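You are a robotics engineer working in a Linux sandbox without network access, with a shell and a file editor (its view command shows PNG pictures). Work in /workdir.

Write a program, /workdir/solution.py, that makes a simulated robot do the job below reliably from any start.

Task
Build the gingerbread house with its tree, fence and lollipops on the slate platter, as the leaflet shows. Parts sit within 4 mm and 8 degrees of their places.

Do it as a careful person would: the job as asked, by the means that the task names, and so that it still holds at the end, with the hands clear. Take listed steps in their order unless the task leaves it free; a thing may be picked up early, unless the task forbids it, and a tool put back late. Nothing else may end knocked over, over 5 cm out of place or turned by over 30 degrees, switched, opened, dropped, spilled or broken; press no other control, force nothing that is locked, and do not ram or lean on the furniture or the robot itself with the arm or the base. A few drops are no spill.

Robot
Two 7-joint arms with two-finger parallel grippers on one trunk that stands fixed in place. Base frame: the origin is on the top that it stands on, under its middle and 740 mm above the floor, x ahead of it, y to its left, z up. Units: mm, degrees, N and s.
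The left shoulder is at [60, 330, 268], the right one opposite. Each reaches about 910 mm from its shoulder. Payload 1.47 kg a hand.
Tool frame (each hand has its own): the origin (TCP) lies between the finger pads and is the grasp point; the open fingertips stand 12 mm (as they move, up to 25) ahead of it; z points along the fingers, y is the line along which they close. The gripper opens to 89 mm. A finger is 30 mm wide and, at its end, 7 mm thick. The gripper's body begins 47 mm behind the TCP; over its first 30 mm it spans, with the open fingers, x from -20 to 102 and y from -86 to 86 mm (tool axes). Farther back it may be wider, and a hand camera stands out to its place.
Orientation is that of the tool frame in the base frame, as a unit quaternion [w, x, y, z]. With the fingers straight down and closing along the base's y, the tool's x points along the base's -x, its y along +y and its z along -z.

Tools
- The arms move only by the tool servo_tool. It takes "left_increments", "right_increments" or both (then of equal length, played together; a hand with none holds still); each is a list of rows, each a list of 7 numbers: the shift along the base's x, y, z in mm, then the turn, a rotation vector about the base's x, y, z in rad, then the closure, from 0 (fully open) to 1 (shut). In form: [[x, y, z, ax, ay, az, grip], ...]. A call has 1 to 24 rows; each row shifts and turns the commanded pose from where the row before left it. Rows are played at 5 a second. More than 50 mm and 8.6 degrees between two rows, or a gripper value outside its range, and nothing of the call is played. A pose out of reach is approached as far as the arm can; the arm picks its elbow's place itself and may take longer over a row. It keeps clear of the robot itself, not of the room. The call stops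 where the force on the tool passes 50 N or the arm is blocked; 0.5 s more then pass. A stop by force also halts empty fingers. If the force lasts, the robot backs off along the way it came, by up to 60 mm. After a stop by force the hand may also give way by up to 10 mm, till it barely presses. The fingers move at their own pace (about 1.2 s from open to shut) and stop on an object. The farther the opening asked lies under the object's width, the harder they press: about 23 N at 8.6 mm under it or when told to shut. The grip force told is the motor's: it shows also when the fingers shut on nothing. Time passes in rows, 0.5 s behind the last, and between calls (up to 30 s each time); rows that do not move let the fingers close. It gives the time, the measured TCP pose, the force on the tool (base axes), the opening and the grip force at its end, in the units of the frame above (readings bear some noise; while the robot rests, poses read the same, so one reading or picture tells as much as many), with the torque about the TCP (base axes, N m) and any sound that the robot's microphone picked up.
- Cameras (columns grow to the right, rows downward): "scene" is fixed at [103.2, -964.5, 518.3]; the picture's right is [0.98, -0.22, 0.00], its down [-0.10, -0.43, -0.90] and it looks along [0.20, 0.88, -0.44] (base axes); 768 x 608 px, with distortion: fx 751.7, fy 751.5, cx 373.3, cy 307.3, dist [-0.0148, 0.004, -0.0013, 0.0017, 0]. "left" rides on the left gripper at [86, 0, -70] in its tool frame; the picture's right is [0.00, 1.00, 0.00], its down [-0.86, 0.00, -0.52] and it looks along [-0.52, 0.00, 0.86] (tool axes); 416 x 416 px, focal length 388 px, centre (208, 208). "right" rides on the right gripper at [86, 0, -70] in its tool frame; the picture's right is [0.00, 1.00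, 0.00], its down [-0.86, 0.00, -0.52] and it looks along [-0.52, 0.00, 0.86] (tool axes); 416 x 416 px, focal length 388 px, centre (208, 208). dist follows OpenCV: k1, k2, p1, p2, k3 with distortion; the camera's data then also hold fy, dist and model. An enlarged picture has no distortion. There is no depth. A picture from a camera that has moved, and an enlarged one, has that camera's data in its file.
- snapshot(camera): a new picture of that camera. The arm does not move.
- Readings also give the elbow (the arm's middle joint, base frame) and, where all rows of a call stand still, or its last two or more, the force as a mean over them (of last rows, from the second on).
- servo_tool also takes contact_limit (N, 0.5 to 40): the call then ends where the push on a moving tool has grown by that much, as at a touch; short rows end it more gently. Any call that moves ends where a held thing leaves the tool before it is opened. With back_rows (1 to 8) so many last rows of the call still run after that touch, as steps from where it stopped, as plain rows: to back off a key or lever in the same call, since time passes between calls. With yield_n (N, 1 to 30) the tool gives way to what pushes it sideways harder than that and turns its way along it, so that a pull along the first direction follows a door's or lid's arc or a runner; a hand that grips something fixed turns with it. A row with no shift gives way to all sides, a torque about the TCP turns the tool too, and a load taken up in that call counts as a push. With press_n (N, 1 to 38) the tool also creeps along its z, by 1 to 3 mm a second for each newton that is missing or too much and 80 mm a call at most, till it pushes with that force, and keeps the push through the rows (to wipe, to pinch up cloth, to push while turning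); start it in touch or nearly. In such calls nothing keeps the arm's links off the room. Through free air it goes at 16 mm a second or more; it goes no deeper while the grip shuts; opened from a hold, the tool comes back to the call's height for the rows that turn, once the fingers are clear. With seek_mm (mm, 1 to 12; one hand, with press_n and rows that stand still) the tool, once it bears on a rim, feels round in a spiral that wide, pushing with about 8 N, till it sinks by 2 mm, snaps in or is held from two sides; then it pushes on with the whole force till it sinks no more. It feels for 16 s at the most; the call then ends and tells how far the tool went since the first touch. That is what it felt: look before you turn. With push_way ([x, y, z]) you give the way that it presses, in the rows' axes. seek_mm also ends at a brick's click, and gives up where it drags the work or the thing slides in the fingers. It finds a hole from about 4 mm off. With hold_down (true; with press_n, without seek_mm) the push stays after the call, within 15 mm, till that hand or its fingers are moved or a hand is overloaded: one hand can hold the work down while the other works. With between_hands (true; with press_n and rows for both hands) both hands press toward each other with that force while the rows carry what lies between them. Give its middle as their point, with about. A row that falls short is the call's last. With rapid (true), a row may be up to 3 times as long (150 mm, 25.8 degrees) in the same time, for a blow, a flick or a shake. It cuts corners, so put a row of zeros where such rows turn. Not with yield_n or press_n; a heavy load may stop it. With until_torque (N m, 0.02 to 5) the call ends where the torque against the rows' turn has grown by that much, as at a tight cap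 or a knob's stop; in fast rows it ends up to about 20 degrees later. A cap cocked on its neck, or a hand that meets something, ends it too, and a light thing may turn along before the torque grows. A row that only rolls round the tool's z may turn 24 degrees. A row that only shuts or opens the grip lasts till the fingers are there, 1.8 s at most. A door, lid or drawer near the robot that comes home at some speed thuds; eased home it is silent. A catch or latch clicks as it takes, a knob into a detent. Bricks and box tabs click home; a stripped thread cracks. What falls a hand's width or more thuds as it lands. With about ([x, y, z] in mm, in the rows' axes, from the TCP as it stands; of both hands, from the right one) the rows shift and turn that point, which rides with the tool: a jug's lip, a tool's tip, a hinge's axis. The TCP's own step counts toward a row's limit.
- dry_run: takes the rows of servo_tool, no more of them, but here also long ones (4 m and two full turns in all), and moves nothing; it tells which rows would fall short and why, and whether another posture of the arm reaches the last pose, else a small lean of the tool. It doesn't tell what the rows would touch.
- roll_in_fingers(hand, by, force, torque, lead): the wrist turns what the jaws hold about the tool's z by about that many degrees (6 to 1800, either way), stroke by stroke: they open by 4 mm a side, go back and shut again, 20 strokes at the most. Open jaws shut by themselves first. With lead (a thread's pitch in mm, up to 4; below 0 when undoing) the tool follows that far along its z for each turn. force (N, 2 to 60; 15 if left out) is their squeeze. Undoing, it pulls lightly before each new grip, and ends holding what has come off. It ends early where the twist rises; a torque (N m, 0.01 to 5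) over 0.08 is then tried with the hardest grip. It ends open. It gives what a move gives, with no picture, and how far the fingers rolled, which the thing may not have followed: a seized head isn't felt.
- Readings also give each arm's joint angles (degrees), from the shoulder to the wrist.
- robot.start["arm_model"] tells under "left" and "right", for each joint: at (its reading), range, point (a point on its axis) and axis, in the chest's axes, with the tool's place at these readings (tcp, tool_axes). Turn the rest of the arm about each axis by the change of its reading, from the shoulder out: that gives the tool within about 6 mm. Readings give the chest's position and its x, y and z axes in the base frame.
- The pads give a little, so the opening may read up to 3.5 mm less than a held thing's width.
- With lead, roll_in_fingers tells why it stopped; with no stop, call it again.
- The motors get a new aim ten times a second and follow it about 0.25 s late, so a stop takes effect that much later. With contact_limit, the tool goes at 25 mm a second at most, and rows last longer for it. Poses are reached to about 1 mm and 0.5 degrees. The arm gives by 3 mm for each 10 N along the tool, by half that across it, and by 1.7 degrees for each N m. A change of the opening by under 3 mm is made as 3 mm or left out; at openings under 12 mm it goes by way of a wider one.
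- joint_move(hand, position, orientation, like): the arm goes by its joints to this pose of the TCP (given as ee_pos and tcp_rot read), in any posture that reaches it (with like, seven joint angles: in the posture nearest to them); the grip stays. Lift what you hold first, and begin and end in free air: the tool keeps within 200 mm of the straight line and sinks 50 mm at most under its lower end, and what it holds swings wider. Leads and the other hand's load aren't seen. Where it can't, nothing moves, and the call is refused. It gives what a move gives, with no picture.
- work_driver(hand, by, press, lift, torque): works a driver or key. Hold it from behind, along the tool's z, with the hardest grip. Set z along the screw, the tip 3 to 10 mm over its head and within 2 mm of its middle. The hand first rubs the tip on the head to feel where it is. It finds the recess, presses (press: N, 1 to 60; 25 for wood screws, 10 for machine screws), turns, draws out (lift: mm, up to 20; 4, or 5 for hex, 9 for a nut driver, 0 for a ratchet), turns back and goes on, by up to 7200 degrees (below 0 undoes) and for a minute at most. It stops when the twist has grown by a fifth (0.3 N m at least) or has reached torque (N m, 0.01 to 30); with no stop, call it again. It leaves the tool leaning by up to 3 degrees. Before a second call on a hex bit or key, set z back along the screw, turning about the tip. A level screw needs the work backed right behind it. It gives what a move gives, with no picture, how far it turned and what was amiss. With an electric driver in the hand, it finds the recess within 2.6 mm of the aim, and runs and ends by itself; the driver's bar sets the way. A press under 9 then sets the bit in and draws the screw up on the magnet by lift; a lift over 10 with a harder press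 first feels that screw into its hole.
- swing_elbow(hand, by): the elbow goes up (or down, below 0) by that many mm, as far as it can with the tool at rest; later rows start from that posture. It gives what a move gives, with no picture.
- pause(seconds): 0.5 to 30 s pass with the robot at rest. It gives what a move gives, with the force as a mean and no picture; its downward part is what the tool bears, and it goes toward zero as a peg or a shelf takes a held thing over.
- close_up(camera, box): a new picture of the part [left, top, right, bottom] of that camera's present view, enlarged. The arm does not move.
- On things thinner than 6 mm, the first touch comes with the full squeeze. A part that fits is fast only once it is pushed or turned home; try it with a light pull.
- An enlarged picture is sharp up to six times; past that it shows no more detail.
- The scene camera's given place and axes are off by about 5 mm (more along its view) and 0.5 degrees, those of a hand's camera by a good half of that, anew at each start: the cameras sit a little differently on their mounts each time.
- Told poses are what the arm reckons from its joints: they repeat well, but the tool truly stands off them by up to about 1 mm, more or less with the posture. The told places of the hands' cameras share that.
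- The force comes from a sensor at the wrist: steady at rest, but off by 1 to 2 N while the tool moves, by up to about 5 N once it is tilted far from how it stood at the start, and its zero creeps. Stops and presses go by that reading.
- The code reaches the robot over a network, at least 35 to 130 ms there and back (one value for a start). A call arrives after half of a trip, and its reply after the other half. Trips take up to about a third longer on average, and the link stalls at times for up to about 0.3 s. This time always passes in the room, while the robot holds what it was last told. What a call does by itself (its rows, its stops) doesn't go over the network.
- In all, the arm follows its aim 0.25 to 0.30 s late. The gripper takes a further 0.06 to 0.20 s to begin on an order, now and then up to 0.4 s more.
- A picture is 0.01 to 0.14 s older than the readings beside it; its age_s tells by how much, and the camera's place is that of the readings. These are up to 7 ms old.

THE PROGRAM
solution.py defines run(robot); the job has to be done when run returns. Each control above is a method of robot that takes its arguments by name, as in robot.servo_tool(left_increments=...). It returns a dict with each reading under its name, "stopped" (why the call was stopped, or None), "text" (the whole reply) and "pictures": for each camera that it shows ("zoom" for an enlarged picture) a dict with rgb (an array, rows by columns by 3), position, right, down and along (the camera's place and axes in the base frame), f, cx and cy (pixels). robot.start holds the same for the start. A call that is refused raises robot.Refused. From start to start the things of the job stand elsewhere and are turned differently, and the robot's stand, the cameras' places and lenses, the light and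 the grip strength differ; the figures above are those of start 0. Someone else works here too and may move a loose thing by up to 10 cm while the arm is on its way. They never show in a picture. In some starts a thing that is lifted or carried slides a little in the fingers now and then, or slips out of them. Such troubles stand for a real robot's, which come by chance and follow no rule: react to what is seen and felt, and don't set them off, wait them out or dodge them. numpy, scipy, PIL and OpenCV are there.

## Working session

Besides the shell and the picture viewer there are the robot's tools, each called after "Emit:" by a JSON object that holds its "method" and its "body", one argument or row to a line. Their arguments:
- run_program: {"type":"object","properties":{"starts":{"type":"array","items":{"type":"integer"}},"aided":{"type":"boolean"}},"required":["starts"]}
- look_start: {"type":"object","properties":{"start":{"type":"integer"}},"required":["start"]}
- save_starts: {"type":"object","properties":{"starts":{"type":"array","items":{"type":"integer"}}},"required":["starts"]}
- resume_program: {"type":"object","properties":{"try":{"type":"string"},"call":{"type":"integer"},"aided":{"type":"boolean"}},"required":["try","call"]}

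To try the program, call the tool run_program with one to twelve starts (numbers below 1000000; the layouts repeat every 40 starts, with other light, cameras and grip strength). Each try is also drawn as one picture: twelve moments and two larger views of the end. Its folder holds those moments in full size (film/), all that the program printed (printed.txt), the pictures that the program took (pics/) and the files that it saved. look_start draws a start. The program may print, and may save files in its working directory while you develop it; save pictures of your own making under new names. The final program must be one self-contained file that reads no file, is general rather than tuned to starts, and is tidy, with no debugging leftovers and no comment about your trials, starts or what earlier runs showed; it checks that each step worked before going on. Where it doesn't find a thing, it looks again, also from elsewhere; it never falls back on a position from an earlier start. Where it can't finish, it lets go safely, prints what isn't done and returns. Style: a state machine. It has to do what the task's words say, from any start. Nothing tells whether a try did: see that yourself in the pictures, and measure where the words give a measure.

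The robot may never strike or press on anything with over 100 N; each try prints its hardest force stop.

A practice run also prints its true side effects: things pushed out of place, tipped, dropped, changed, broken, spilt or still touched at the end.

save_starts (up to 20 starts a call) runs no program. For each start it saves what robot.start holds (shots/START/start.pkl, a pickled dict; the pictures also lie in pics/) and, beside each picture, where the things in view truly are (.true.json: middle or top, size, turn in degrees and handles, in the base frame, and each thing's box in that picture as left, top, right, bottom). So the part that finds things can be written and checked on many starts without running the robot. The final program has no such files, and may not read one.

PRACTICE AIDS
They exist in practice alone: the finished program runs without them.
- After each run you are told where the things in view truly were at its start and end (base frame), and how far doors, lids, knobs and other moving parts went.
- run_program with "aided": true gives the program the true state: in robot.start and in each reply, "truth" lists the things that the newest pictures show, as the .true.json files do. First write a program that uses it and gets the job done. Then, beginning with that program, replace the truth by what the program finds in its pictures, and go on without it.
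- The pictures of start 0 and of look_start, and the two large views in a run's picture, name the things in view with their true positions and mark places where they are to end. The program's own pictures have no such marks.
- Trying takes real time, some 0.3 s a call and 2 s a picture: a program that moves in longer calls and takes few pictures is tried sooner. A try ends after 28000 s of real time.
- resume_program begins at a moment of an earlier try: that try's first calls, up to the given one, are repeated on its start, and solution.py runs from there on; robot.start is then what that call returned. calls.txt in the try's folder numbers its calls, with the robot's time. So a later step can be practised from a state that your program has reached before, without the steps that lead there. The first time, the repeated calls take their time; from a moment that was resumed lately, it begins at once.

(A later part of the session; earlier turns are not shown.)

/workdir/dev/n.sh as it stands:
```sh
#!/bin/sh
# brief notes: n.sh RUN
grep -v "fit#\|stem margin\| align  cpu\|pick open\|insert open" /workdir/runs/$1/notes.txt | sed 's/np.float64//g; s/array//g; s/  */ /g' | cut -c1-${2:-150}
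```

```bash
cd /workdir/dev; cat src/10_stock.py; cat src/04_scene.py
```

```text
# ----------------------------------------------------------------------------- keeping track

OVERVIEW = {"left": [(200, 110), (440, 90)], "right": [(200, -190), (440, -200), (440, -500), (210, -520)]}
NUDGED = Doubt((1.5, 1.5, 0.2), (0.1, 0.1, 0.5))


def spread_out(points, spacing):
    """The points, in their order, that lie no nearer than the spacing to an earlier kept one."""
    kept = []
    for point in points:
        if all(np.linalg.norm(point - other) > spacing for other in kept):
            kept.append(point)
    return kept


def colour_cast(views):
    """How much redder and yellower than it is a camera's views show the table between the arms."""
    points = np.insert(np.mgrid[100:300:10, -300:300:10].reshape(2, -1).T, 2, 0, axis=1)
    seen = [shades(view.colours(points[None])[0, view.frames(view.project(points))]) for view in views]
    return np.array([0, *(np.median(np.hstack(seen)[1:], axis=1) - TABLE_TINT)])


def clutter(views, things):
    """The points of a grid on the table where most views show neither its bare top nor a known thing."""
    grid = np.mgrid[90:620:8, -640:260:8]
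    points = np.insert(grid.reshape(2, -1).T, 2, 0, axis=1)
    votes = 100 * (np.min([thing.distance(points) for thing in things], axis=0) < 20)
    for view in views:
        (light, *tints), framed = shades_at(view, points)
        plain = (np.abs(np.transpose(tints) - TABLE_TINT).max(1) < 0.17) & (light > view.table[0] - 1.5)
        votes += framed * ~hidden(view.pose[:3, 3], points, things + view.fingers, view.robot) * (2 * plain - 1)
    return points[cv2.erode((votes <= 0).reshape(grid.shape[1:]).astype(np.uint8), np.ones((2, 2))).ravel() > 0]


class Table:
    """What is known to be on the table, and the looking that tells it."""

    def __init__(self, rig):
        self.rig = rig
        self.things = [Thing("trunk", np.eye(4))]
        self.things += [Thing("arm foot", shift(*arm.shoulder[:2])) for arm in rig.arms.values()]
        # Till the leaflet has been seen, the arms keep out of the far side's lower part.
        self.unseen = [Thing("leaflet", shift(420, y) @ turn(Y, LEAFLET_LEAN)) for y in (-100, -400)]
        self.clutter = None
        self.sides = itertools.cycle([(-65, 65, 0), (-100, 35, -30), (100, -35, 30)])

    def of(self, kind):
        return [thing for thing in self.things if thing.kind == kind]

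    @property
    def platter(self):
        return self.of("platter")[0]

    def parts(self):
        """The known parts of the kit that no hand holds."""
        return [thing for thing in self.obstacles() if thing.kind in KIT]

    def obstacles(self):
        held = [arm.held for arm in self.rig.arms.values()]
        return [thing for thing in self.things if thing not in held] + self.unseen

    def missing(self):
        return KIT - collections.Counter(thing.kind for thing in self.things)

    def picture(self, arm, target=None, radius=None):
        """A view from where the arm stands; with a target, enlarged to a radius round it."""
        self.rig.rest()
        if radius is None:
            reply = self.rig.robot.snapshot(camera=arm.side)
        else:
            p = apply(inverse(arm.tool @ CAMERA_MOUNT), target)
            half = int(np.clip(FOCAL_LENGTH * radius / max(p[2], 1), 35, PICTURE_SIZE / 2))
            column, row = np.clip(PICTURE_SIZE / 2 + FOCAL_LENGTH * p[:2] / max(p[2], 1), half, PICTURE_SIZE - half)
            box = [int(column) - half, int(row) - half, int(column) + half, int(row) + half]
            reply = self.rig.robot.close_up(camera=arm.side, box=box)
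        return View(next(iter(reply["pictures"].values())), arm, self.rig.arms.values())

    def visit(self, arms, points, options, sweep=(0, 0, 0)):
        """Takes one of the arms to the best viewpoint among (cost, tool pose) options. Tells which, or None.

        Room is left for the other arm to move by sweep.
        """
        things = self.obstacles()
        for _ in range(2):
            plans = {}
            for arm in arms:
                other, others = self.rig.other(arm), self.rig.other_volume(arm)
                others = np.vstack([others, others + (*sweep, 0)]) if any(sweep) else others
                plans[arm] = plan_view(arm, points, options, things, others, other.volume(hand_spheres(other.opening)))
            arm = min(arms, key=lambda a: plans[a][0])
            if plans[arm][1] is None:
                break
            try:
                self.rig.travel(arm, plans[arm][1], things)
                return arm
            except NoWay:
                continue
        return None

    def look(self, target, distance, azimuth, elevation, arms=None):
        """A list of one view of a target, from about the given direction; empty where there is no way."""
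        arms = arms or [arm for arm in self.rig.arms.values() if arm.held is None]
        options = [(abs(a) / 50 + abs(e) / 30, aiming(target, distance, azimuth + a, min(elevation + e, 90)))
                   for a in range(-80, 81, 20) for e in (-12, 0, 12, 24)]
        arm = self.visit(arms, target[None] + 30 * Z, options)
        return [self.picture(arm)] if arm else []

    def look_round(self, spot, distance):
        """Views of a spot from above and from three sides; other sides each time."""
        views, azimuths = self.look(spot, distance + 60, 0, 90), next(self.sides)
        for azimuth in azimuths:
            views += self.look(spot, distance, azimuth, 50)
        return views

    def overview(self, attempt):
        """Views of the whole table from above; each further attempt takes them from elsewhere."""
        views, offset = [], 50 * min(attempt, 1) * heading(140 * attempt)[:2]
        for side, spots in OVERVIEW.items():
            arm = self.rig.arms[side]
            self.rig.park(self.rig.other(arm), self.obstacles())
            for x, y in np.add(spots, offset):
                options = [(abs(a) / 20 + lean / 10, aiming((x, y, 0), 490, a, 90 - lean))
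                           for a in (0, -20, 20) for lean in ((0, 5) if x < 300 else (5, 10))]
                if self.visit([arm], np.array([[x, y, 200.0]]), options):
                    views.append(self.picture(arm))
            self.rig.park(arm, self.obstacles())
            own = [view for view in views if view.arm is arm]
            if own and not arm.calibrated:
                arm.cast = colour_cast(own)
        return views

    def seek(self, views, patterns, region=TABLE):
        """Adds the things of the best fitting pattern to the known ones, and tells them."""
        found = find(views, patterns, self.things, region) or []
        self.things += found
        return found

    def calibrate(self, views):
        """Learns how the cameras sit on their mounts, from views of the platter from both sides."""
        centre = self.platter.middle
        for arm in self.rig.arms.values():
            views += self.look(centre, 290, -70, 65, [arm]) + self.look(centre, 290, 70, 65, [arm])
            self.rig.park(arm, self.obstacles())
        Fit(views, {self.platter: RESTING}, self.things, 8.0, calibrate=True)

    def seek_rack(self, views, kind):
        """Finds a rack with its biscuits, and makes sure of them from two more sides. Tells whether it did."""
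        pattern = rack_pattern(kind, list(zip(PACKING[kind], CHANNELS)))
        found = self.seek(views, [pattern])
        if found:
            centre = found[0].pose[:3, 3] + 30 * Z
            views += self.look(centre, 330, -35, 55) + self.look(centre, 330, 35, 55)
            self.things = [thing for thing in self.things if thing not in found]
            if not self.seek(views, [pattern], (centre[:2] - 25, centre[:2] + 25)):
                self.things += found
        return bool(found)

    def seek_lying(self, views):
        """Seeks the missing parts where they may lie level: on the table, the candy stick also on its rest."""
        for kind in list(self.missing().elements()):
            supports = (6, 0) if kind == "candy stick" else (0,)
            found = self.seek(views, [lying_pattern(kind, support) for support in supports])
            if found and kind == "candy stick" and found[0].pose[2, 3] > 9 and not self.of("stick rest"):
                pose = found[0].pose
                self.things.append(Thing("stick rest", shift(*pose[:2, 3]) @ turn(Z, bearing(pose[:3, 2]))))

    def inland(self, point):
        """How far a point lies within the ring of things that stand on the table: beyond it, the floor may begin."""
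        corners = np.vstack([apply(thing.pose, list(itertools.product(*zip(thing.model.low, thing.model.high))))
                             for thing in self.things if thing.kind not in KIT])
        ring = cv2.convexHull(corners[corners[:, 2] < 5, :2].astype(np.float32))
        return cv2.pointPolygonTest(ring, (float(point[0]), float(point[1])), True)

    def free_spots(self):
        """A few bare spots near the platter with much room round them."""
        spots = np.array([(*spot, 15) for spot in itertools.product(range(150, 560, 15), range(-580, 200, 15))
                          if self.inland(spot) > 40])
        room = np.min([thing.distance(spots) for thing in self.obstacles()]
                      + [np.linalg.norm(spots - point, axis=1) - 15 for point in self.clutter], axis=0)
        merit = np.minimum(room, 110) - 0.1 * np.linalg.norm(spots - self.platter.middle, axis=1)
        return spread_out([spots[i, :2] for i in np.argsort(-merit) if room[i] > 45], 70)[:5]

    def refit(self, views, part, others={}):
        """Fits a part that is thought to be at rest where it was. Tells the Fit; a poor one changes nothing."""
        before = {thing: thing.pose for thing in (*others, part)}
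        doubt, guesses = Doubt(1.5, 3), []
        if part.kind == "lollipop" and part.base is self.platter:
            hole = part.pose @ shift(z=MOUND_HEIGHT / 2 - STEM_LENGTH)
            doubt = Doubt(0.4, 8, centre=hole[:3, 3], colours=["candy"])
            guesses = [hole @ turn(heading(a), 9) @ inverse(hole) @ part.pose for a in (0, 120, 240)]
        fit = best_fit(views, {**others, part: doubt}, self.things, part, guesses)
        if fit.match[part] < GOOD_MATCH or fit.seen[part] < 40:
            for thing, pose in before.items():
                thing.pose = pose
        return fit

    def refit_base(self, views, base):
        """Checks the platter or a rack against the views, and finds it anew if it has been moved."""
        before, riders = base.pose, [(thing.kind, thing.offset) for thing in self.things if thing.base is base]
        fit = Fit(views, {base: NUDGED}, self.things)
        if fit.match[base] < GOOD_MATCH or (riders and base is not self.platter):
            base.pose = before
        if fit.seen[base] > 150 and fit.match[base] < 0.35:
            rest = [thing for thing in self.things if base not in (thing, thing.base)]
            found = find(views, [platter_pattern() if base is self.platter else rack_pattern(base.kind, riders)], rest)
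            base.pose = found[0].pose if found else before

    def refit_part(self, views, part):
        """Checks a part against the views: it is forgotten if it is gone, and serves no step if it has shifted."""
        before = part.pose
        fit = self.refit(views, part)
        if fit.seen[part] > 60 and fit.match[part] < 0.35:
            self.things.remove(part)
        elif part.step and in_place(part, self.platter.pose @ part.step.pose):
            part.pose = before
        else:
            part.step = None

    def take_stock(self, spot, distance=350):
        """Looks round a spot, checks the known things there and seeks the missing parts there."""
        views = self.look_round(np.append(spot[:2], 30), distance)
        for base in [self.platter, *(rack for kind in PACKING for rack in self.of(kind))]:
            self.refit_base(views, base)
        for part in sorted(self.parts(), key=lambda part: -part.middle[2]):
            if not (part.step and covered(part, self.things)):
                self.refit_part(views, part)
        for kind in list(self.missing().elements()):
            self.things += filter(None, [find_fallen(views, kind, self.things, (spot[:2] - 160, spot[:2] + 160))])

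    def hunt(self, attempt):
        """Seeks the missing parts all over the table, with a closer look wherever their colour shows."""
        views = self.overview(attempt)
        self.seek_lying(views)
        for kind in self.missing():
            seeds = Stains(views, kind, self.things).seeds(TABLE, 20)
            nearest = np.argsort(np.linalg.norm(seeds - self.platter.middle, axis=1))
            for spot in spread_out(seeds[nearest], 120)[:5]:
                if kind in self.missing():
                    self.take_stock(spot)
# ----------------------------------------------------------------------------- the room


class Thing:
    """Something on the table, with the pose it was last seen at. It moves with its base, if it has one."""

    def __init__(self, kind, pose, base=None):
        self.kind, self.model, self.base = kind, MODELS[kind], base
        self.pose = pose
        self.step = None    # the step that it serves, once it is in its place

    @property
    def pose(self):
        return self.offset if self.base is None else self.base.pose @ self.offset

    @pose.setter
    def pose(self, pose):
        self.offset = pose if self.base is None else inverse(self.base.pose) @ pose

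    def ride(self, base):
        pose, self.base = self.pose, base
        self.pose = pose

    @property
    def middle(self):
        return apply(self.pose, (self.model.low + self.model.high) / 2)

    def distance(self, points):
        """Signed distance of points from the thing; from far away, that from its bounds."""
        p = apply(inverse(self.pose), points)
        d = np.linalg.norm(np.maximum(np.maximum(self.model.low - p, p - self.model.high), 0), axis=-1)
        near = d < 90
        if near.any():
            d[near] = self.model.distance(p[near])
        return d


def covered(part, things):
    """Whether a part that is in its place rests on this one."""
    points = apply(part.pose, np.vstack(list(part.model.edges.values()))[:, :3])
    path = np.vstack([points + height * Z for height in (4, 7, 12)])
    return any(thing.distance(path).min() < -1.5 for thing in things if thing.step and thing is not part)


def fingers(tool, opening):
    return [Thing("finger", tool @ turn(Z, a) @ shift(0, opening / 2, tip_reach(opening))) for a in (0, 180)]


ROOM = {"x": (-150, 700), "y": (-800, 510), "z": (0, 900)}
TRAVEL_MARGIN = 20.0
JOINT_LEVERS = np.array([1, 1, 0.8, 0.8, 0.5, 0.5, 0.2])


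def room_gap(spheres, things):
    """For each sphere, the gap to the table, the room's bounds and the things."""
    low, high = np.array(list(ROOM.values()), float).T
    centres = spheres[..., :3]
    d = np.minimum(centres - low, high - centres).min(-1)
    for thing in things:
        d = np.minimum(d, thing.distance(centres))
    return d - spheres[..., 3]


def hand_slack(tool, opening, things):
    """How much room the hand has beyond what it needs: little at the fingers, more behind."""
    d = room_gap(place_spheres(tool, hand_spheres(opening)), things)
    return d[:FINGER_SPHERES].min() - 0.3, d[FINGER_SPHERES:].min() - 4


def arm_gap(arm, postures, load, things, others):
    """At each posture, how much room the links have, and the arm beyond what the robot keeps from itself."""
    body, hand = arm.spheres(postures, load)
    links = room_gap(body[:, 2:], things).min(1) - 10
    root = np.concatenate([np.tile(arm.column, (len(postures), 1, 1)), body[:, :4]], axis=1)
    own = np.minimum(sphere_gap(hand, root) - 26, sphere_gap(body[:, 10:], root) - 31)
    other = np.minimum(sphere_gap(hand, others) - 45, sphere_gap(body, others) - 45)
    return np.min([links, own, other], axis=0)


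def plan_reach(arm, tools, opening, things, others):
    """The cost and first posture of a straight run through tool poses, or None."""
    stops = [tools[0]]
    for a, b in zip(tools, tools[1:]):
        count = int(np.ceil(max(gap(a, b)[0] / 25, gap(a, b)[1] / 10, 1)))
        stops += [blend(a, b, (i + 1) / count) for i in range(count)]
    fingers = body = 20.0
    for tool in stops[::-1]:
        slack = hand_slack(tool, opening, things)
        fingers, body = min(fingers, slack[0]), min(body, slack[1])
        if min(fingers, body) < 0:
            return None
    load = hand_spheres(opening)
    options = arm.postures(tools[-1])
    options = options[np.argsort(arm.awkwardness(options))]
    options = options[arm.awkwardness(options) < 9][::4][:40]
    if not len(options):
        return None
    room = arm_gap(arm, options, load, things, others)
    costs = np.where(room < 0, np.inf, arm.reluctance(options) + 2 * np.maximum(1 - room / 20, 0))
    if not np.isfinite(costs.min()):
        return None
    chain = [options[np.argmin(costs)]]
    for tool in stops[-2::-1]:
        chain.append(arm.follow(chain[-1], tool))
        if chain[-1] is None:
            return None
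    chain = np.array(chain)
    if arm_gap(arm, chain, load, things, others).min() < 0:
        return None
    return max(costs.min(), arm.reluctance(chain).max()) + 1.5 * (1 - body / 20), chain[-1]


def plan_route(arm, goal, things, others, detour=0):
    """Postures that lead clear of everything from where the arm is to the goal, or None.

    Each detour above 1 gives another, roundabout route.
    """
    start, load = arm.joints, arm.load()

    def gaps(postures):
        """The room from the things, from the robot itself and from the floor that the hand is to stay over."""
        hand = arm.spheres(postures, load)[1]
        rooms = [room_gap(hand, things).min(1), arm_gap(arm, postures, load, things, others) + 15,
                 TRAVEL_MARGIN + 0.3 * (lowest(hand) - arm.floor)]
        return np.column_stack(rooms), hand[:, 0, :3]

    end_gaps, ends = gaps(np.array([start, goal]))

    def advance(a, b):
        """The postures from a toward b that are clear. The margins may shrink toward the route's ends, to what there is."""
        postures = np.linspace(a, b, int(np.abs(b - a).max() / 2.5) + 2)
        for first in range(0, len(postures), 12):
            least, tips = gaps(postures[first:first + 12])
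            allowed = end_gaps - 2 + 0.12 * np.linalg.norm(tips[:, None] - ends, axis=-1)[..., None]
            blocked = (least < np.minimum(allowed.min(1), TRAVEL_MARGIN)).any(1)
            if blocked.any():
                return postures[:first + np.argmax(blocked)]
        return postures

    def clear(a, b):
        return np.allclose([a, *advance(a, b)][-1], b)

    def grow(tree, aim):
        """Leads the nearest branch of a tree toward an aim, and tells the branch."""
        branch = tree[np.argmin(np.linalg.norm((np.array([b[-1] for b in tree]) - aim) * JOINT_LEVERS, axis=1))]
        postures = advance(branch[-1], aim)
        arrived = np.allclose(postures[-1:], aim) and len(postures) > 0
        if arrived or len(postures) > 3:
            branch = branch + [postures[-1 if arrived else -2]]
            tree.append(branch)
        return branch

    def shortened(route):
        if detour > 1:
            return route[1:]
        kept, i = [], 0
        while i < len(route) - 1:
            i = next(j for j in range(len(route) - 1, i, -1) if j == i + 1 or clear(route[i], route[j]))
            kept.append(route[i])
        return kept

    if end_gaps[1, :2].min() < 0:
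        return None
    if detour < 2 and clear(start, goal):
        return [goal]
    tools = [arm.tool_at(q) for q in (start, goal)]
    for height in min(tool[2, 3] for tool in tools) + np.array([25, 50, 75, 100, 135, 180, 240] * (detour < 2)):
        vias = [arm.follow(q, moved(tool, max(height - tool[2, 3], 0) * Z)) for q, tool in zip((start, goal), tools)]
        if all(q is not None for q in vias) and clear(*vias) and clear(start, vias[0]) and clear(vias[1], goal):
            return shortened([start, *vias, goal])
    random = np.random.default_rng([detour, len(arm.shunned)])
    trees = [[[start]], [[goal]]]
    for number, boldness in enumerate(np.linspace(1, 2, 900)):
        aim = start + (goal - start) * random.uniform() + boldness * random.normal(size=7) * (30, 20, 10, 25, 20, 25, 25)
        aim = np.clip(aim - (0, 12, 0, 0, 0, -10, 0), arm.limits[:, 0] + 10, arm.limits[:, 1] - 10)
        aim[3] = max(aim[3], 45)
        way = 1 if number % 2 else -1
        first = grow(trees[::way][0], aim)
        second = grow(trees[::way][1], first[-1])
        if np.allclose(first[-1], second[-1]):
            return shortened((first + second[-2::-1])[::way])
    return None


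def plan_high_routes(arm, goal, things, others):
    """Yields the tool poses along routes by the joints."""
    for route in filter(None, (plan_route(arm, goal, things, others, detour) for detour in range(3))):
        yield [arm.tool_at(q) for a, b in zip([arm.joints, *route], route)
               for q in np.linspace(a, b, int(np.abs(b - a).max() / 6) + 2)[1:]]


def plan_low_routes(arm, goal, things, others):
    """Yields clear routes (tool poses) to a posture's tool pose; the lower one keeps the held part, the sooner."""
    load, start, end = arm.load(), arm.tool, arm.tool_at(goal)
    across = np.cross(Z, unit((end - start)[:3, 3] * (X + Y)))
    routes = []
    for bulge, (first, last) in itertools.product((0, -45, 45, -100, 100), ((0, 1), (0.5, 1), (0, 0.5))):
        count = int(max((gap(start, end)[0] + abs(bulge)) / 18, np.abs(goal - arm.joints).max() / (last - first) / 9)) + 3
        shares = np.linspace(0, 1, count)[:, None]
        turned = np.clip((shares - first) / (last - first), 0, 1)
        tools = arm.links(arm.joints + turned * (goal - arm.joints))[6] @ arm.rest
        tools[:, :3, 3] = (start[:3, 3] + shares * (end - start)[:3, 3] + bulge * np.sin(np.pi * shares) * across) * (X + Y)
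        spheres = np.array([place_spheres(tool, load) for tool in tools])
        heights = np.maximum(TRAVEL_MARGIN - lowest(spheres), arm.floor - lowest(spheres[:, FINGER_SPHERES + 8:HAND_SPHERES]))
        blocked = np.arange(count)
        while len(blocked) and heights.max() < 300:
            lack = TRAVEL_MARGIN - 1 - room_gap(spheres[blocked] + heights[blocked, None, None] * (0, 0, 1, 0), things).min(1)
            blocked = blocked[lack > 0]
            heights[blocked] += np.maximum(lack[lack > 0], 5)
        if not len(blocked):
            tools[:, 2, 3] = np.max([heights[np.clip(np.arange(count) + i, 0, count - 1)] for i in (-1, 0, 1)], axis=0)
            falls = tools[:, 2, 3] + lowest(spheres[:, HAND_SPHERES:])
            routes.append((falls.mean() + 0.7 * count, [*tools[1:], end]))
    for _, tools in sorted(routes, key=lambda route: route[0]):
        chain = list(itertools.accumulate(tools, lambda q, tool: q if q is None else arm.follow(q, tool), initial=arm.joints))
        if chain[-1] is not None and arm_gap(arm, np.array(chain[1:]), load, things, others).min() > 0:
            yield tools
```

```bash
cd /workdir/dev; sh n.sh 044_start14 170 | tail -42; echo ------; sh n.sh 044_start21 170 | grep -v "low carry\|check misfit" | tail -75
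```

```text
 50 111 survey cpu 35
 50 111 == right wall right cost 0.4 width 6 
 61 148 low carry n 22 fall mean 38 max 42 astray 53
 82 174 check misfit 0.6 0.6 cpu 0
 82 174 == left wall left cost 1.8 width 6 
 93 195 INJECTED DROP at [ 359.4 -169.9 66.1] fall 38
 94 197 PRINT left wall: the part has left the fingers
 112 230 fallen#10 wall (([ 347.8, -143. , 14.2]), ([ 0. , -0.2, 1. ]), ([-0.5, 0.9, 0.2])) cpu 2
 112 230 TRUTH off 92 gingerbread side wall [382.0, -61.0, 36.0] tilt 0
 112 230 choose cpu 13
 112 230 == left wall left cost 2.1 width 56 HANDOVER
 126 277 PRINT left wall: the part has left the fingers
 143 313 fallen#16 wall (([246.9, -24.7, 3. ]), ([-0., -0., 1.]), ([ 0.1, -1. , -0. ])) cpu 2
 143 313 TRUTH off 155 gingerbread side wall [347.0, -143.0, 14.0] tilt 77
 143 313 search cpu 12
 151 338 PRINT left wall: the part had to be nudged
 164 362 fallen#21 wall (([252. , 19.2, 3.1]), ([-0., 0., 1.]), ([-0.1, -1. , 0. ])) cpu 3
 164 362 TRUTH off 44 gingerbread side wall [246.0, -24.0, 3.0] tilt 90
 164 362 choose cpu 13
 164 362 == left wall right cost 2.7 width 56 HANDOVER
 173 394 PRINT left wall: the fingers did not get to the part
 189 431 search cpu 13
 189 431 choose cpu 13
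 189 431 == left wall right cost 2.8 width 56 HANDOVER
 195 453 PRINT left wall: the fingers did not get to the part
 219 500 PRINT left wall: the part had to be nudged
 233 530 fallen#36 wall (([282.7, 30.8, 3. ]), ([0., 0., 1.]), ([-0.3, -1. , 0. ])) cpu 3
 233 530 TRUTH off 33 gingerbread side wall [252.0, 19.0, 3.0] tilt 90
 233 530 search cpu 9
 233 530 choose cpu 13
 233 530 == left wall right cost 2.7 width 56 HANDOVER
 239 555 PRINT left wall: the fingers did not get to the part
 255 585 choose cpu 13
 255 585 == left wall right cost 2.7 width 56 HANDOVER
 262 610 PRINT left wall: the fingers did not get to the part
 282 654 PRINT left wall: the part had to be nudged
 295 678 fallen#49 wall (([307. , 65.9, 3.1]), ([-0., 0., 1.]), ([-0.5, -0.9, 0. ])) cpu 3
 295 678 TRUTH off 44 gingerbread side wall [282.0, 30.0, 3.0] tilt 90
 295 678 choose cpu 14
 295 678 == left wall right cost 2.5 width 56 HANDOVER
 303 710 PRINT left wall: the fingers did not get to the part
 319 744 PRINT Not done: left wall, back gable, door gable, left roof, right roof, candy stick, forked tree, pointed tree, fence, left lollipop, right lollipop.
------
 177 385 == left wall left cost 2.5 width 56 HANDOVER
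 189 425 INJECTED DROP at [256.5 1.2 72.8] fall 45
 190 426 PRINT left wall: the part has left the fingers
 206 457 fallen#30 wall (([247.2, -7.9, 3.1]), ([-0., -0., 1.]), ([-0.1, -1. , -0. ])) cpu 2
 206 457 TRUTH off 99 gingerbread side wall [338.0, -47.0, 3.0] tilt 90
 206 457 choose cpu 14
 206 457 == left wall left cost 2.8 width 56 HANDOVER
 218 493 REFUSED joint_move it found no way there; nothing moved
 229 510 hand_over open 5.6 squeeze 5.3 cpu 1
 254 548 == back gable right cost 0.3 width 6 
 289 604 == door gable left cost 0.3 width 6 
 323 657 == left roof left cost 1.3 width 16 
 337 685 INJECTED DROP at [ 375.8 -134.5 71.1] fall 37
 338 686 PRINT left roof: the part has left the fingers
 354 713 fallen#51 roof (([ 370.6, -142.7, 21.4]), ([-0.2, 0. , 1. ]), ([-0.6, -0.8, -0.1])) cpu 4
 354 713 TRUTH off 193 gingerbread roof panel [179.0, -119.0, 11.0] tilt 0
 354 713 == left roof left cost 1.3 width 16 
 390 769 == right roof right cost 1.8 width 16 
 401 786 INJECTED DROP at [ 213.9 -507.7 39.7] fall 21
 402 787 PRINT right roof: the part has left the fingers
 418 812 fallen#62 roof (([ 214.3, -506.7, 10.6]), ([-0., -0., 1.]), ([-1. , 0.1, -0. ])) cpu 4
 418 812 TRUTH off 81 gingerbread roof panel [138.0, -533.0, 11.0] tilt 0
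 418 812 == right roof right cost 1.8 width 16 
 426 830 PRINT right roof: the fingers closed on nothing
 441 855 fallen#69 roof (([ 165.3, -522.4, 10.6]), ([-0., -0., 1.]), ([-1. , 0.1, -0. ])) cpu 3
 441 855 TRUTH off 51 gingerbread roof panel [214.0, -508.0, 11.0] tilt 0
 446 875 PRINT right roof: the part had to be nudged
 459 897 fallen#74 roof (([ 211.5, -506.8, 10.6]), ([-0., -0., 1.]), ([ 1. , -0.1, 0. ])) cpu 3
 459 897 TRUTH off 49 gingerbread roof panel [165.0, -523.0, 11.0] tilt 0
 459 897 == right roof right cost 1.8 width 16 
 491 955 == candy stick left cost 1.3 width 12 
 503 978 INJECTED DROP at [ 311.2 -166.8 35.5] fall 29
 504 979 PRINT candy stick: the part has left the fingers
 522 1012 fallen#85 candy stick (([ 314. , -181.6, 6. ]), ([-0.1, 1. , -0. ]), ([ 1. , 0.1, -0. ])) cpu 2
 522 1012 TRUTH off 126 striped candy stick [225.0, -270.0, 12.0] tilt 0
 522 1012 == candy stick left cost 2.0 width 12 
 557 1064 == forked tree right cost 1.0 width 6 
 569 1083 INJECTED DROP at [ 437.4 -413.3 71. ] fall 42
 570 1084 PRINT forked tree: the part has left the fingers
 586 1118 fallen#95 forked tree (([ 436.1, -405.4, 47.1]), ([1. , 0.1, 0. ]), ([-0. , 0.2, 1. ])) cpu 2
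 586 1118 TRUTH off 39 forked tree biscuit [447.0, -572.0, 37.0] tilt 0
 586 1118 == forked tree right cost 0.4 width 6 
 621 1174 == pointed tree right cost 0.7 width 6 
 633 1195 INJECTED DROP at [ 415.4 -439.9 72.8] fall 36
 634 1196 PRINT pointed tree: the part has left the fingers
 650 1227 fallen#105 pointed tree (([ 419. , -484.6, 13.3]), ([0. , 0.2, 1. ]), ([-0.1, -1. , 0.2])) cpu 2
 650 1227 TRUTH off 115 pointed tree biscuit [485.0, -573.0, 45.0] tilt 0
 655 1252 PRINT pointed tree: the part had to be nudged
 668 1277 fallen#109 pointed tree (([ 371.5, -475.7, 7.8]), ([0. , 0.1, 1. ]), ([-0. , -1. , 0.1])) cpu 2
 668 1277 TRUTH off 49 pointed tree biscuit [419.0, -485.0, 12.0] tilt 75
 673 1303 PRINT pointed tree: the part had to be nudged
 686 1327 fallen#114 pointed tree (([ 330.2, -476. , 3.1]), ([-0., 0., 1.]), ([ 0.1, -1. , 0. ])) cpu 2
 686 1327 TRUTH off 42 pointed tree biscuit [372.0, -476.0, 7.0] tilt 83
 691 1352 PRINT pointed tree: the part had to be nudged
 704 1373 fallen#119 pointed tree (([ 284.4, -489.4, 3.1]), ([-0., 0., 1.]), ([-0.3, -1. , 0. ])) cpu 2
 704 1373 TRUTH off 47 pointed tree biscuit [330.0, -477.0, 3.0] tilt 90
 709 1401 PRINT pointed tree: the part had to be nudged
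 722 1428 fallen#124 pointed tree (([ 285. , -534.8, 3. ]), ([-0., 0., 1.]), ([ 0., -1., 0.])) cpu 2
 722 1428 TRUTH off 45 pointed tree biscuit [284.0, -490.0, 3.0] tilt 90
 727 1453 PRINT pointed tree: the part had to be nudged
 740 1478 fallen#129 pointed tree (([ 242.2, -525.7, 3.1]), ([0., 0., 1.]), ([-0.1, -1. , 0. ])) cpu 2
 740 1478 TRUTH off 44 pointed tree biscuit [285.0, -536.0, 3.0] tilt 90
 745 1502 PRINT pointed tree: the part had to be nudged
 758 1526 fallen#134 pointed tree (([ 287. , -542.3, 3. ]), ([-0., -0., 1.]), ([ 0.2, -1. , 0. ])) cpu 2
 758 1526 TRUTH off 48 pointed tree biscuit [242.0, -527.0, 3.0] tilt 90
 763 1550 PRINT pointed tree: the part had to be nudged
 776 1578 fallen#139 pointed tree (([ 314.7, -573.4, 3. ]), ([-0., 0., 1.]), ([ 0.5, -0.8, 0. ])) cpu 2
 776 1578 TRUTH off 41 pointed tree biscuit [287.0, -543.0, 3.0] tilt 90
 781 1601 PRINT pointed tree: the part had to be nudged
 794 1627 fallen#144 pointed tree (([ 323. , -529.3, 3. ]), ([-0., -0., 1.]), ([ 0.9, -0.5, 0. ])) cpu 2
 794 1627 TRUTH off 46 pointed tree biscuit [314.0, -574.0, 3.0] tilt 90
 799 1651 PRINT pointed tree: the part had to be nudged
 812 1673 fallen#149 pointed tree (([ 317.2, -484.4, 3.1]), ([-0., 0., 1.]), ([ 1., -0., 0.])) cpu 2
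 812 1673 TRUTH off 46 pointed tree biscuit [323.0, -530.0, 3.0] tilt 90
 813 1679 PRINT Not done: pointed tree, fence, left lollipop, right lollipop.
```

View /workdir/runs/044_start14/film.png

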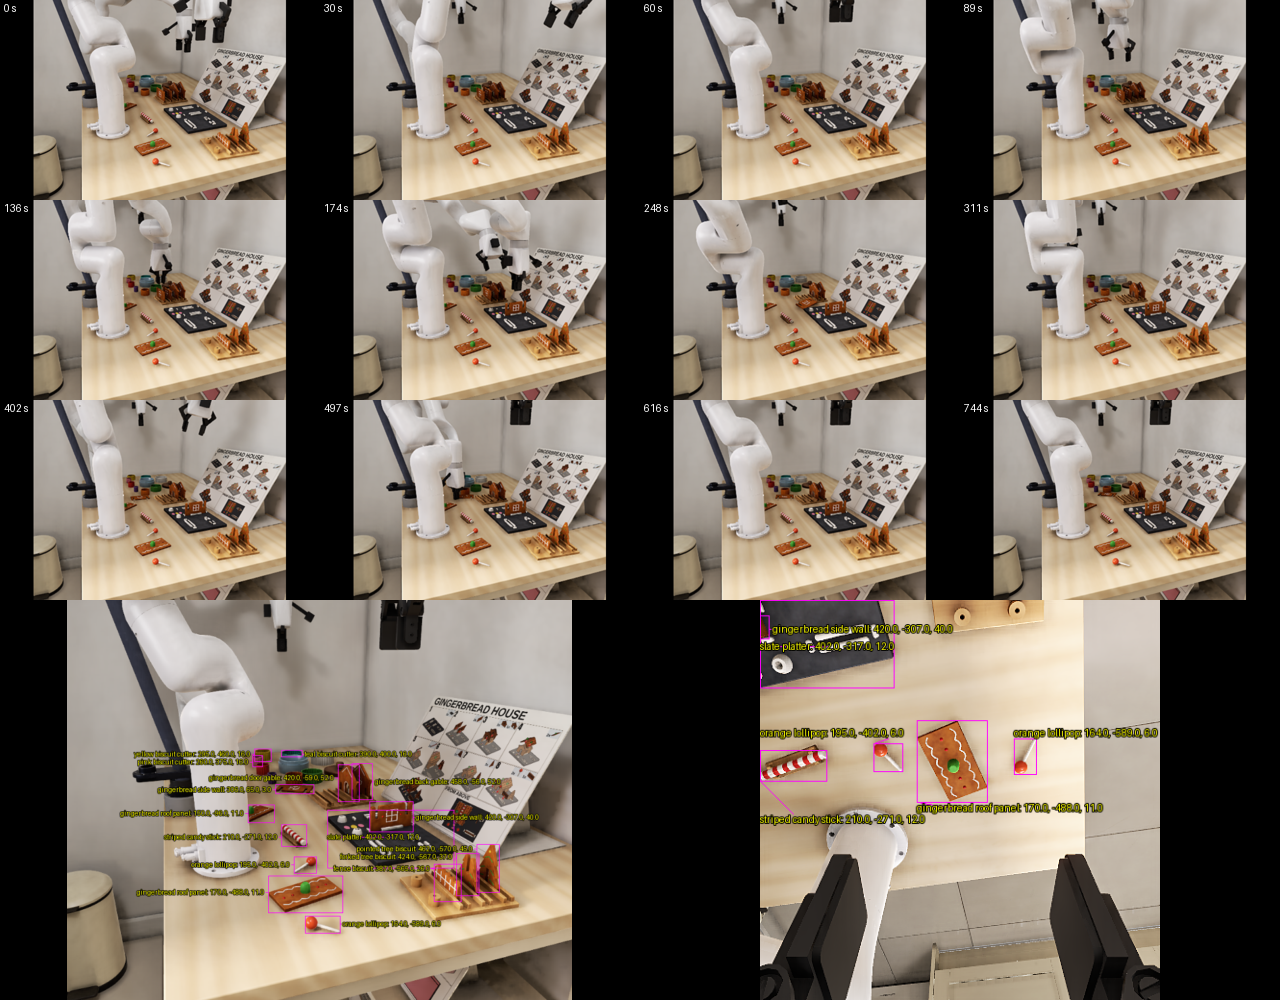

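View /workdir/runs/044_start21/film.png

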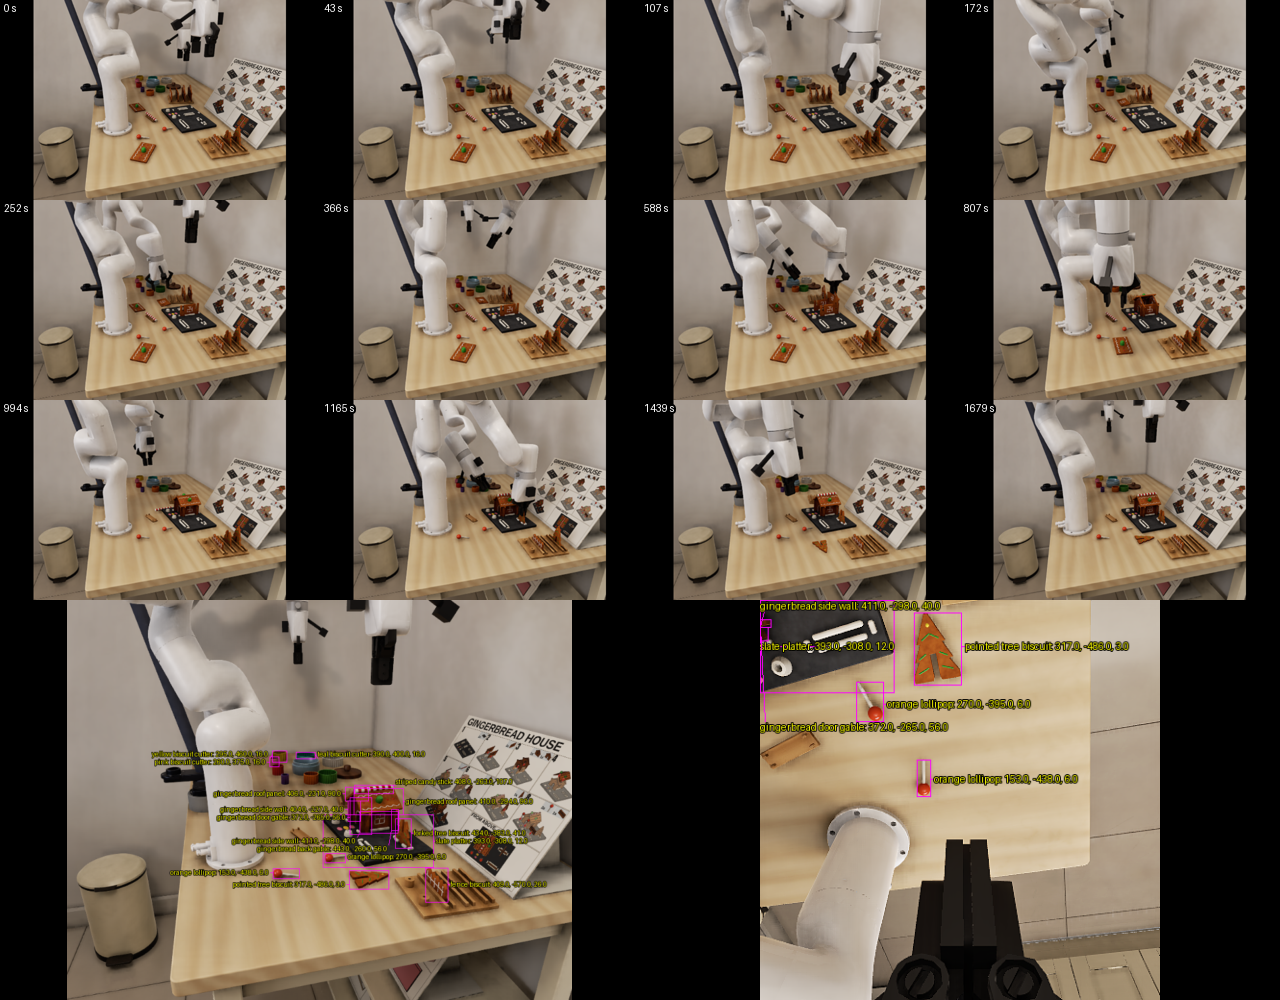

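```bash
cd /workdir/dev; cat t31.py; cat x/dev.py; sed -n 1,256p src/02_parts.py | grep -n "def \|^class \|^[A-Z_]* =" | cut -c1-170
```

```text
from lib import *
import lib,time
def from_log(run,i):
    D=load(run)
    class R: start=D['start']
    B=Builder(R); l=D['log'][i]; T=B.table; T.things=[Thing(k,p) for k,p,s in l['things']]; T.unseen=[]; T.clutter=l['clutter']
    for t,(k,p,s) in zip(T.things,l['things']):
        t.step=next((x for x in STEPS if x.name==s),None)
    for k,a in B.rig.arms.items(): a.floor=66; a.joints=l['joints'][k]; a.tool=l['tools'][k]; a.opening=l['openings'][k]; a.correction=l['corr'][k]; a.cast=l['cast'][k]; a.calibrated=True
    B.step=next((x for x in STEPS if l['name'].endswith(x.name)),None)
    return B,D
if __name__=='__main__':
    np.set_printoptions(precision=2,suppress=True,linewidth=200)
    B,D=from_log('036_start2',82); T=B.table; rig=B.rig; things=T.obstacles()
    part=[t for t in T.of('roof') if not t.step][0]; print(part.pose)
    for i in (64,74,78,82,86): print(i,[(s,np.round(misfit(Thing(k,p),B.goal(next(x for x in STEPS if x.name=='left wall'))),1)) for k,p,s in D['log'][i]['things'] if k=='wall'])
    opts=loose_grasps(part); print(len(opts),len(edge_grasps(part)))
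    for g in edge_grasps(part):
        tool=part.pose@g.tool
        print(round(g.cost,2),round(g.width),tool[:3,3],np.round(hand_slack(tool,g.opening,things),1),[bool(plan_pick(rig,a,part,g,things)) for a in rig.arms.values()])
import pickle, time, sys
class Rec:
    def __init__(s,robot): s._r=robot; s.start=robot.start; s.Refused=robot.Refused; s.calls=[]; s.last=None; s.time=0
    def __getattr__(s,n):
        f=getattr(s._r,n)
        def g(**a):
            try: r=f(**a)
            except s.Refused as e: s.calls.append((n,a,str(e))); note('REFUSED',n,str(e)[:150]); raise
            s.calls.append((n,a,{k:v for k,v in r.items() if k not in('pictures','truth')})); s.last=r; s.time=r.get('time',s.time)
            if r.get('stopped') and 'contact_limit' not in a: note('STOPPED',n,r['stopped'][:150])
            return r
        return g
LOG=[]; FITS=[]; NOTES=[]; B=None
def note(*a): NOTES.append('%4d %4.0f '%(len(B.rig.robot.calls),B.rig.robot.time)+' '.join(str(x) for x in a))
_print=print
def print(*a,**k): note('PRINT',*a); _print(*a,**k)
np.set_printoptions(precision=1,suppress=True,linewidth=200)
_picture=Table.picture
def picture(s,arm,*a,**k):
    v=_picture(s,arm,*a,**k); r=s.rig.robot.last; A=s.rig.arms
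    v.i=len(LOG)
    LOG.append(dict(name=B.state+' '+(B.step.name if B.step else ''),side=arm.side,picture=next(iter(r['pictures'].values())),truth=r.get('truth'),call=len(s.rig.robot.calls),
        tools={k:a.tool for k,a in A.items()},joints={k:a.joints for k,a in A.items()},openings={k:a.opening for k,a in A.items()},corr={k:a.correction for k,a in A.items()},cast={k:a.cast for k,a in A.items()},
        clutter=s.clutter,things=[(t.kind,t.pose.copy(),t.step and t.step.name) for t in s.things],held={k:(None if a.held is None else s.things.index(a.held),a.grip) for k,a in A.items()}))
    return v
Table.picture=picture
_fit=Fit.__init__
def fit_init(s,views,doubts,things,*a,**k):
    before=[t.pose for t in doubts]; _fit(s,views,doubts,things,*a,**k)
    fn=sys._getframe(1).f_code.co_name
    if fn in('settle','best_fit','find_fallen'): s.before=before; return
    logfit(s,before)
def logfit(s,before,tag=''):
    views,doubts=s.views,s.doubts
    FITS.append(dict(state=B.state,views=[v.i for v in views],poses=[v.pose for v in views],things=[(t.kind,t.pose.copy()) for t in s.things],n=len(doubts),before=before,match=list(s.match.values())))
    out=[]
    for t,b in zip(doubts,before):
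        ax=doubts[t].axes
        out.append('%s m%.2f/%d %s %s'%(t.kind[:7],s.match[t],s.seen[t],(t.middle-Thing(t.kind,b).middle)@ax,np.degrees(rotation_vector(b,t.pose))@ax) if t.kind!='platter' else 'P m%.2f/%d %s'%(s.match[t],s.seen[t],(t.pose-b)[:2,3]))
    note('   fit#%d'%(len(FITS)-1),[v.i for v in views][-4:],' | '.join(out),tag)
Fit.__init__=fit_init
_bf=best_fit
def best_fit(views,doubts,things,part,guesses):
    before=[t.pose for t in doubts]; f=_bf(views,doubts,things,part,guesses)
    if B.state not in('search','inspect','survey') or f.seen[part]>40 and (f.match[part]<0.5 or B.state=='inspect'): logfit(f,before,'misfit %.1f %.1f'%misfit(part,B.goal(part.step)) if part.step else '')
    return f
_as=aim_stem
def aim_stem(views,l,ways,things,*a):
    b=l.pose[:3,2].copy(); r=_as(views,l,ways,things,*a)
    if len(ways)<900: note('   stem margin %.1f turned %.1f'%(r,angle_between(b,l.pose[:3,2])))
    return r
_ff=find_fallen
def find_fallen(views,kind,known,region):
    t0=time.process_time(); p=_ff(views,kind,known,region)
    FITS.append(dict(state='fallen',kind=kind,region=region,views=[v.i for v in views],poses=[v.pose for v in views],things=[(t.kind,t.pose.copy()) for t in ([p] if p else [])+known],n=int(p is not None)))
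    note('   fallen#%d'%(len(FITS)-1),kind,p and (p.middle,p.pose[:3,1],p.pose[:3,2]),'cpu %.0f'%(time.process_time()-t0)); return p
def wrap(name):
    f=getattr(Builder,name)
    def g(s):
        s.state=name; t0=time.process_time(); plan=s.plan
        if name in('approach',): note('==',s.step.name,s.plan.arm.side,'cost %.1f'%s.plan.cost,'width %.0f'%s.plan.grasp.width,'HANDOVER' if s.plan.then else '' if s.plan.landing.ghost.base else 'RELAY')
        try: return f(s)
        except Trouble: raise
        except Exception:
            import traceback; note('BUG',traceback.format_exc()); _print('BUG'); raise
        finally:
            x=''
            if s.plan and name in('pick','hand_over','insert'): a=s.plan.arm; x='open %.1f squeeze %.1f'%(a.opening,a.squeeze)
            if plan and name in('insert','check'): x+=' misfit %.1f %.1f'%misfit(plan.part,plan.landing.ghost.pose)
            if plan and name=='check' and plan.part.kind=='lollipop': x+=' TRUE tilt %s'%[t['tilt'] for t in LOG[-1]['truth'] or [] if 'lolli' in t['name']]
            dt=time.process_time()-t0
            if x or dt>8: note(name,x,'cpu %.0f'%dt)
    g.__name__=name
    setattr(Builder,name,g)
for n in [n for n,f in vars(Builder).items() if callable(f) and f.__code__.co_argcount==1 and n not in('run','measure','undone','review','plan_step','candidates','blocker')]: wrap(n)
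_carry=Rig.carry; _move=Rig.move; DROPS=globals().get('DROPS',{})
def carry(s,arm,posture,things):
    t0=time.process_time(); s.route=None; s.carrying=True
    try: _carry(s,arm,posture,things)
    finally: s.carrying=False
    if s.route is None: note('   HIGH CARRY')
def move(s,arm,tools,*a,**k):
    if getattr(s,'carrying',0):
        s.route=tools; sp=arm.held.model.spheres()
        f=[lowest(place_spheres(t@arm.grip,sp)) for t in tools]
        share=DROPS.pop(B.step.name,None)
        if share is not None:
            n=int(share*len(tools))+1; _move(s,arm,tools[:n],*a,**k); note('   INJECTED DROP at',arm.held.middle,'fall %.0f'%f[n-1]); s.jaws(arm,arm.opening+10)
        _move(s,arm,tools,*a,**k)
        note('   low carry n %d fall mean %.0f max %.0f astray %.0f'%(len(tools),np.mean(f),max(f),arm.astray(B.plan.place_posture)))
    else: _move(s,arm,tools,*a,**k)
Rig.carry=carry; Rig.move=move
def restore_builder(B,l):
    T=B.table; T.things=[Thing(k,p) for k,p,s in l['things']]; T.unseen=[]
    T.clutter=l.get('clutter',np.zeros((0,3)))
    for t,(k,p,s) in zip(T.things,l['things']):
        t.step=next((x for x in STEPS if x.name==s),None)
        if t.step: t.ride(T.platter)
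        elif k in KIT:
            for rk in PACKING:
                if k in PACKING[rk] and T.of(rk) and np.linalg.norm((p-T.of(rk)[0].pose)[:2,3])<65 and p[2,2]>0.9 and abs(p[2,3]-8)<2: t.ride(T.of(rk)[0])
    for s,a in B.rig.arms.items():
        a.correction,a.calibrated=l['corr'][s],True; a.cast=l['cast'][s] if 'cast' in l else old_cast(B,s); a.closure=1-a.opening/89
        if l['held'][s][0] is not None:
            a.held,a.grip=T.things[l['held'][s][0]],l['held'][s][1]; a.held.ride(None); a.held.pose=a.tool@a.grip; a.closure=1-(a.opening-1.3)/89
    for a in B.rig.arms.values(): a.floor=66
    B.step=next((x for x in STEPS if l['name'].endswith(x.name)),None)
def old_cast(B,side):
    vs=[View(l['picture'],B.rig.arms[side],B.rig.arms.values()) for l in B.D['log'][:6] if l['side']==side]
    return colour_cast(vs)
def truth(name):
    return [t for t in B.rig.robot.last.get('truth') or [] if name in t['name']]
def run(robot):
    global B
    global RESUME
    if 'RESUMES' in globals(): RESUME=RESUMES[min(RESUMES,key=lambda t:abs(t-robot.start['time']))]
    if 'RESUME' in globals():
        D=pickle.load(open('/workdir/runs/%s/log.pkl'%RESUME[0],'rb')); robot.start={**D['start'],**robot.start}
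    robot=Rec(robot); B=Builder(robot); B.state=''
    if 'RESUME' in globals(): B.D=D; restore_builder(B,D['log'][RESUME[1]])
    try: experiment(B) if 'experiment' in globals() else B.run()
    finally:
        open('notes.txt','w').write('\n'.join(NOTES)+'\n')
        pickle.dump(dict(start=robot.start,log=LOG,fits=FITS,calls=robot.calls),open('log.pkl','wb'))
_review=Builder.review
def review(s):
    _review(s); tr=[l for l in LOG[-8:] if l['truth']]
    seen={}
    for l in tr:
        for t in l['truth']:
            if 'centre' in t and any(w in t['name'] for w in ('wall','gable','roof','stick','tree','fence','lolli')) and 'holder' not in t['name'] and 'rest' not in t['name']: seen[(t['name'],tuple(np.round(np.array(t['centre'])/3)))]=t
    for t in seen.values():
        d=min([np.linalg.norm(p.middle-t['centre']) for p in s.table.things if p.kind in KIT and p.kind.split()[-1][:4] in t['name']] or [999])
        if d>(9 if 'roof' in t['name'] or 'lolli' in t['name'] else 4): note('   TRUTH off %.0f'%d,t['name'],t['centre'],'tilt',t.get('tilt'))
Builder.review=review
6:def edge(centre, tangent, normal, spread, radius):
10:def along_line(a, b, step):
15:class Block:
18:    def __init__(self, centre, size, radius=0.0, colour=None):
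23:    def distance(self, points):
27:    def edges(self):
41:class Turned:
44:    def __init__(self, profile, colour=None, place=np.eye(4)):
50:    def distance(self, points):
57:    def edges(self):
72:class Biscuit:
78:    def __init__(self, half):
89:    def flat_distance(self, xz):
95:    def distance(self, points):
101:    def edges(self):
118:class Model:
121:    def __init__(self, *solids):
130:    def distance(self, points):
133:    def filling(self, colour, count):
139:    def spheres(self):
148:SLATE_TOP = 12.0
149:RACK_FLOOR = 8.0
150:RACK_PITCH = 38.0
151:ROOF_PITCH = 35.0
152:BALL_RADIUS = 9.5
153:STEM_LENGTH = 42.5
154:HOUSE = np.array([18.0, 45.0, SLATE_TOP])
155:TREE = np.array([35.0, -78.4, SLATE_TOP])
156:FENCE = np.array([-52.1, -75.2, SLATE_TOP])
157:MOUNDS = [np.array([-64.0, y, SLATE_TOP]) for y in (85.0, 5.0)]
158:MOUND_HEIGHT = 12.0
161:def icing():
163:    def bead(at, dx, dy, size_x, size_y):
176:def rack(channels, *others):
181:GABLE = [(30.6, 0), (32.4, 4), (32.4, 29), (39.6, 29), (39.6, 4), (41.4, 0), (50, 0), (50, 37),
183:BRANCHES = [(28, 0), (28, 8), (18, 24), (22.5, 24), (13, 43), (16.7, 43)]
184:STRIPES = [-50, *np.linspace(-44.55, 44.55, 12), 50]
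185:GUMDROP = Turned([(3, 8), (13, 7.8), (18, 4.5)], "gumdrop", turn(X, -90))
187:MODELS = {
213:def roof_place(side):
218:ACROSS = turn(Z, 90)
219:FLIPS = [np.eye(4), turn(Z, 180)]
222:def look_alikes(kind):
230:PACKING = {"wall rack": ["back gable", "door gable", "wall", "wall"],
232:CHANNELS = [shift(RACK_PITCH * (1.5 - i), 0, RACK_FLOOR) @ ACROSS for i in range(4)]
235:class Step:
238:    def __init__(self, name, kind, pose, height):
242:STEPS = [
256:KIT = collections.Counter(step.kind for step in STEPS)
```

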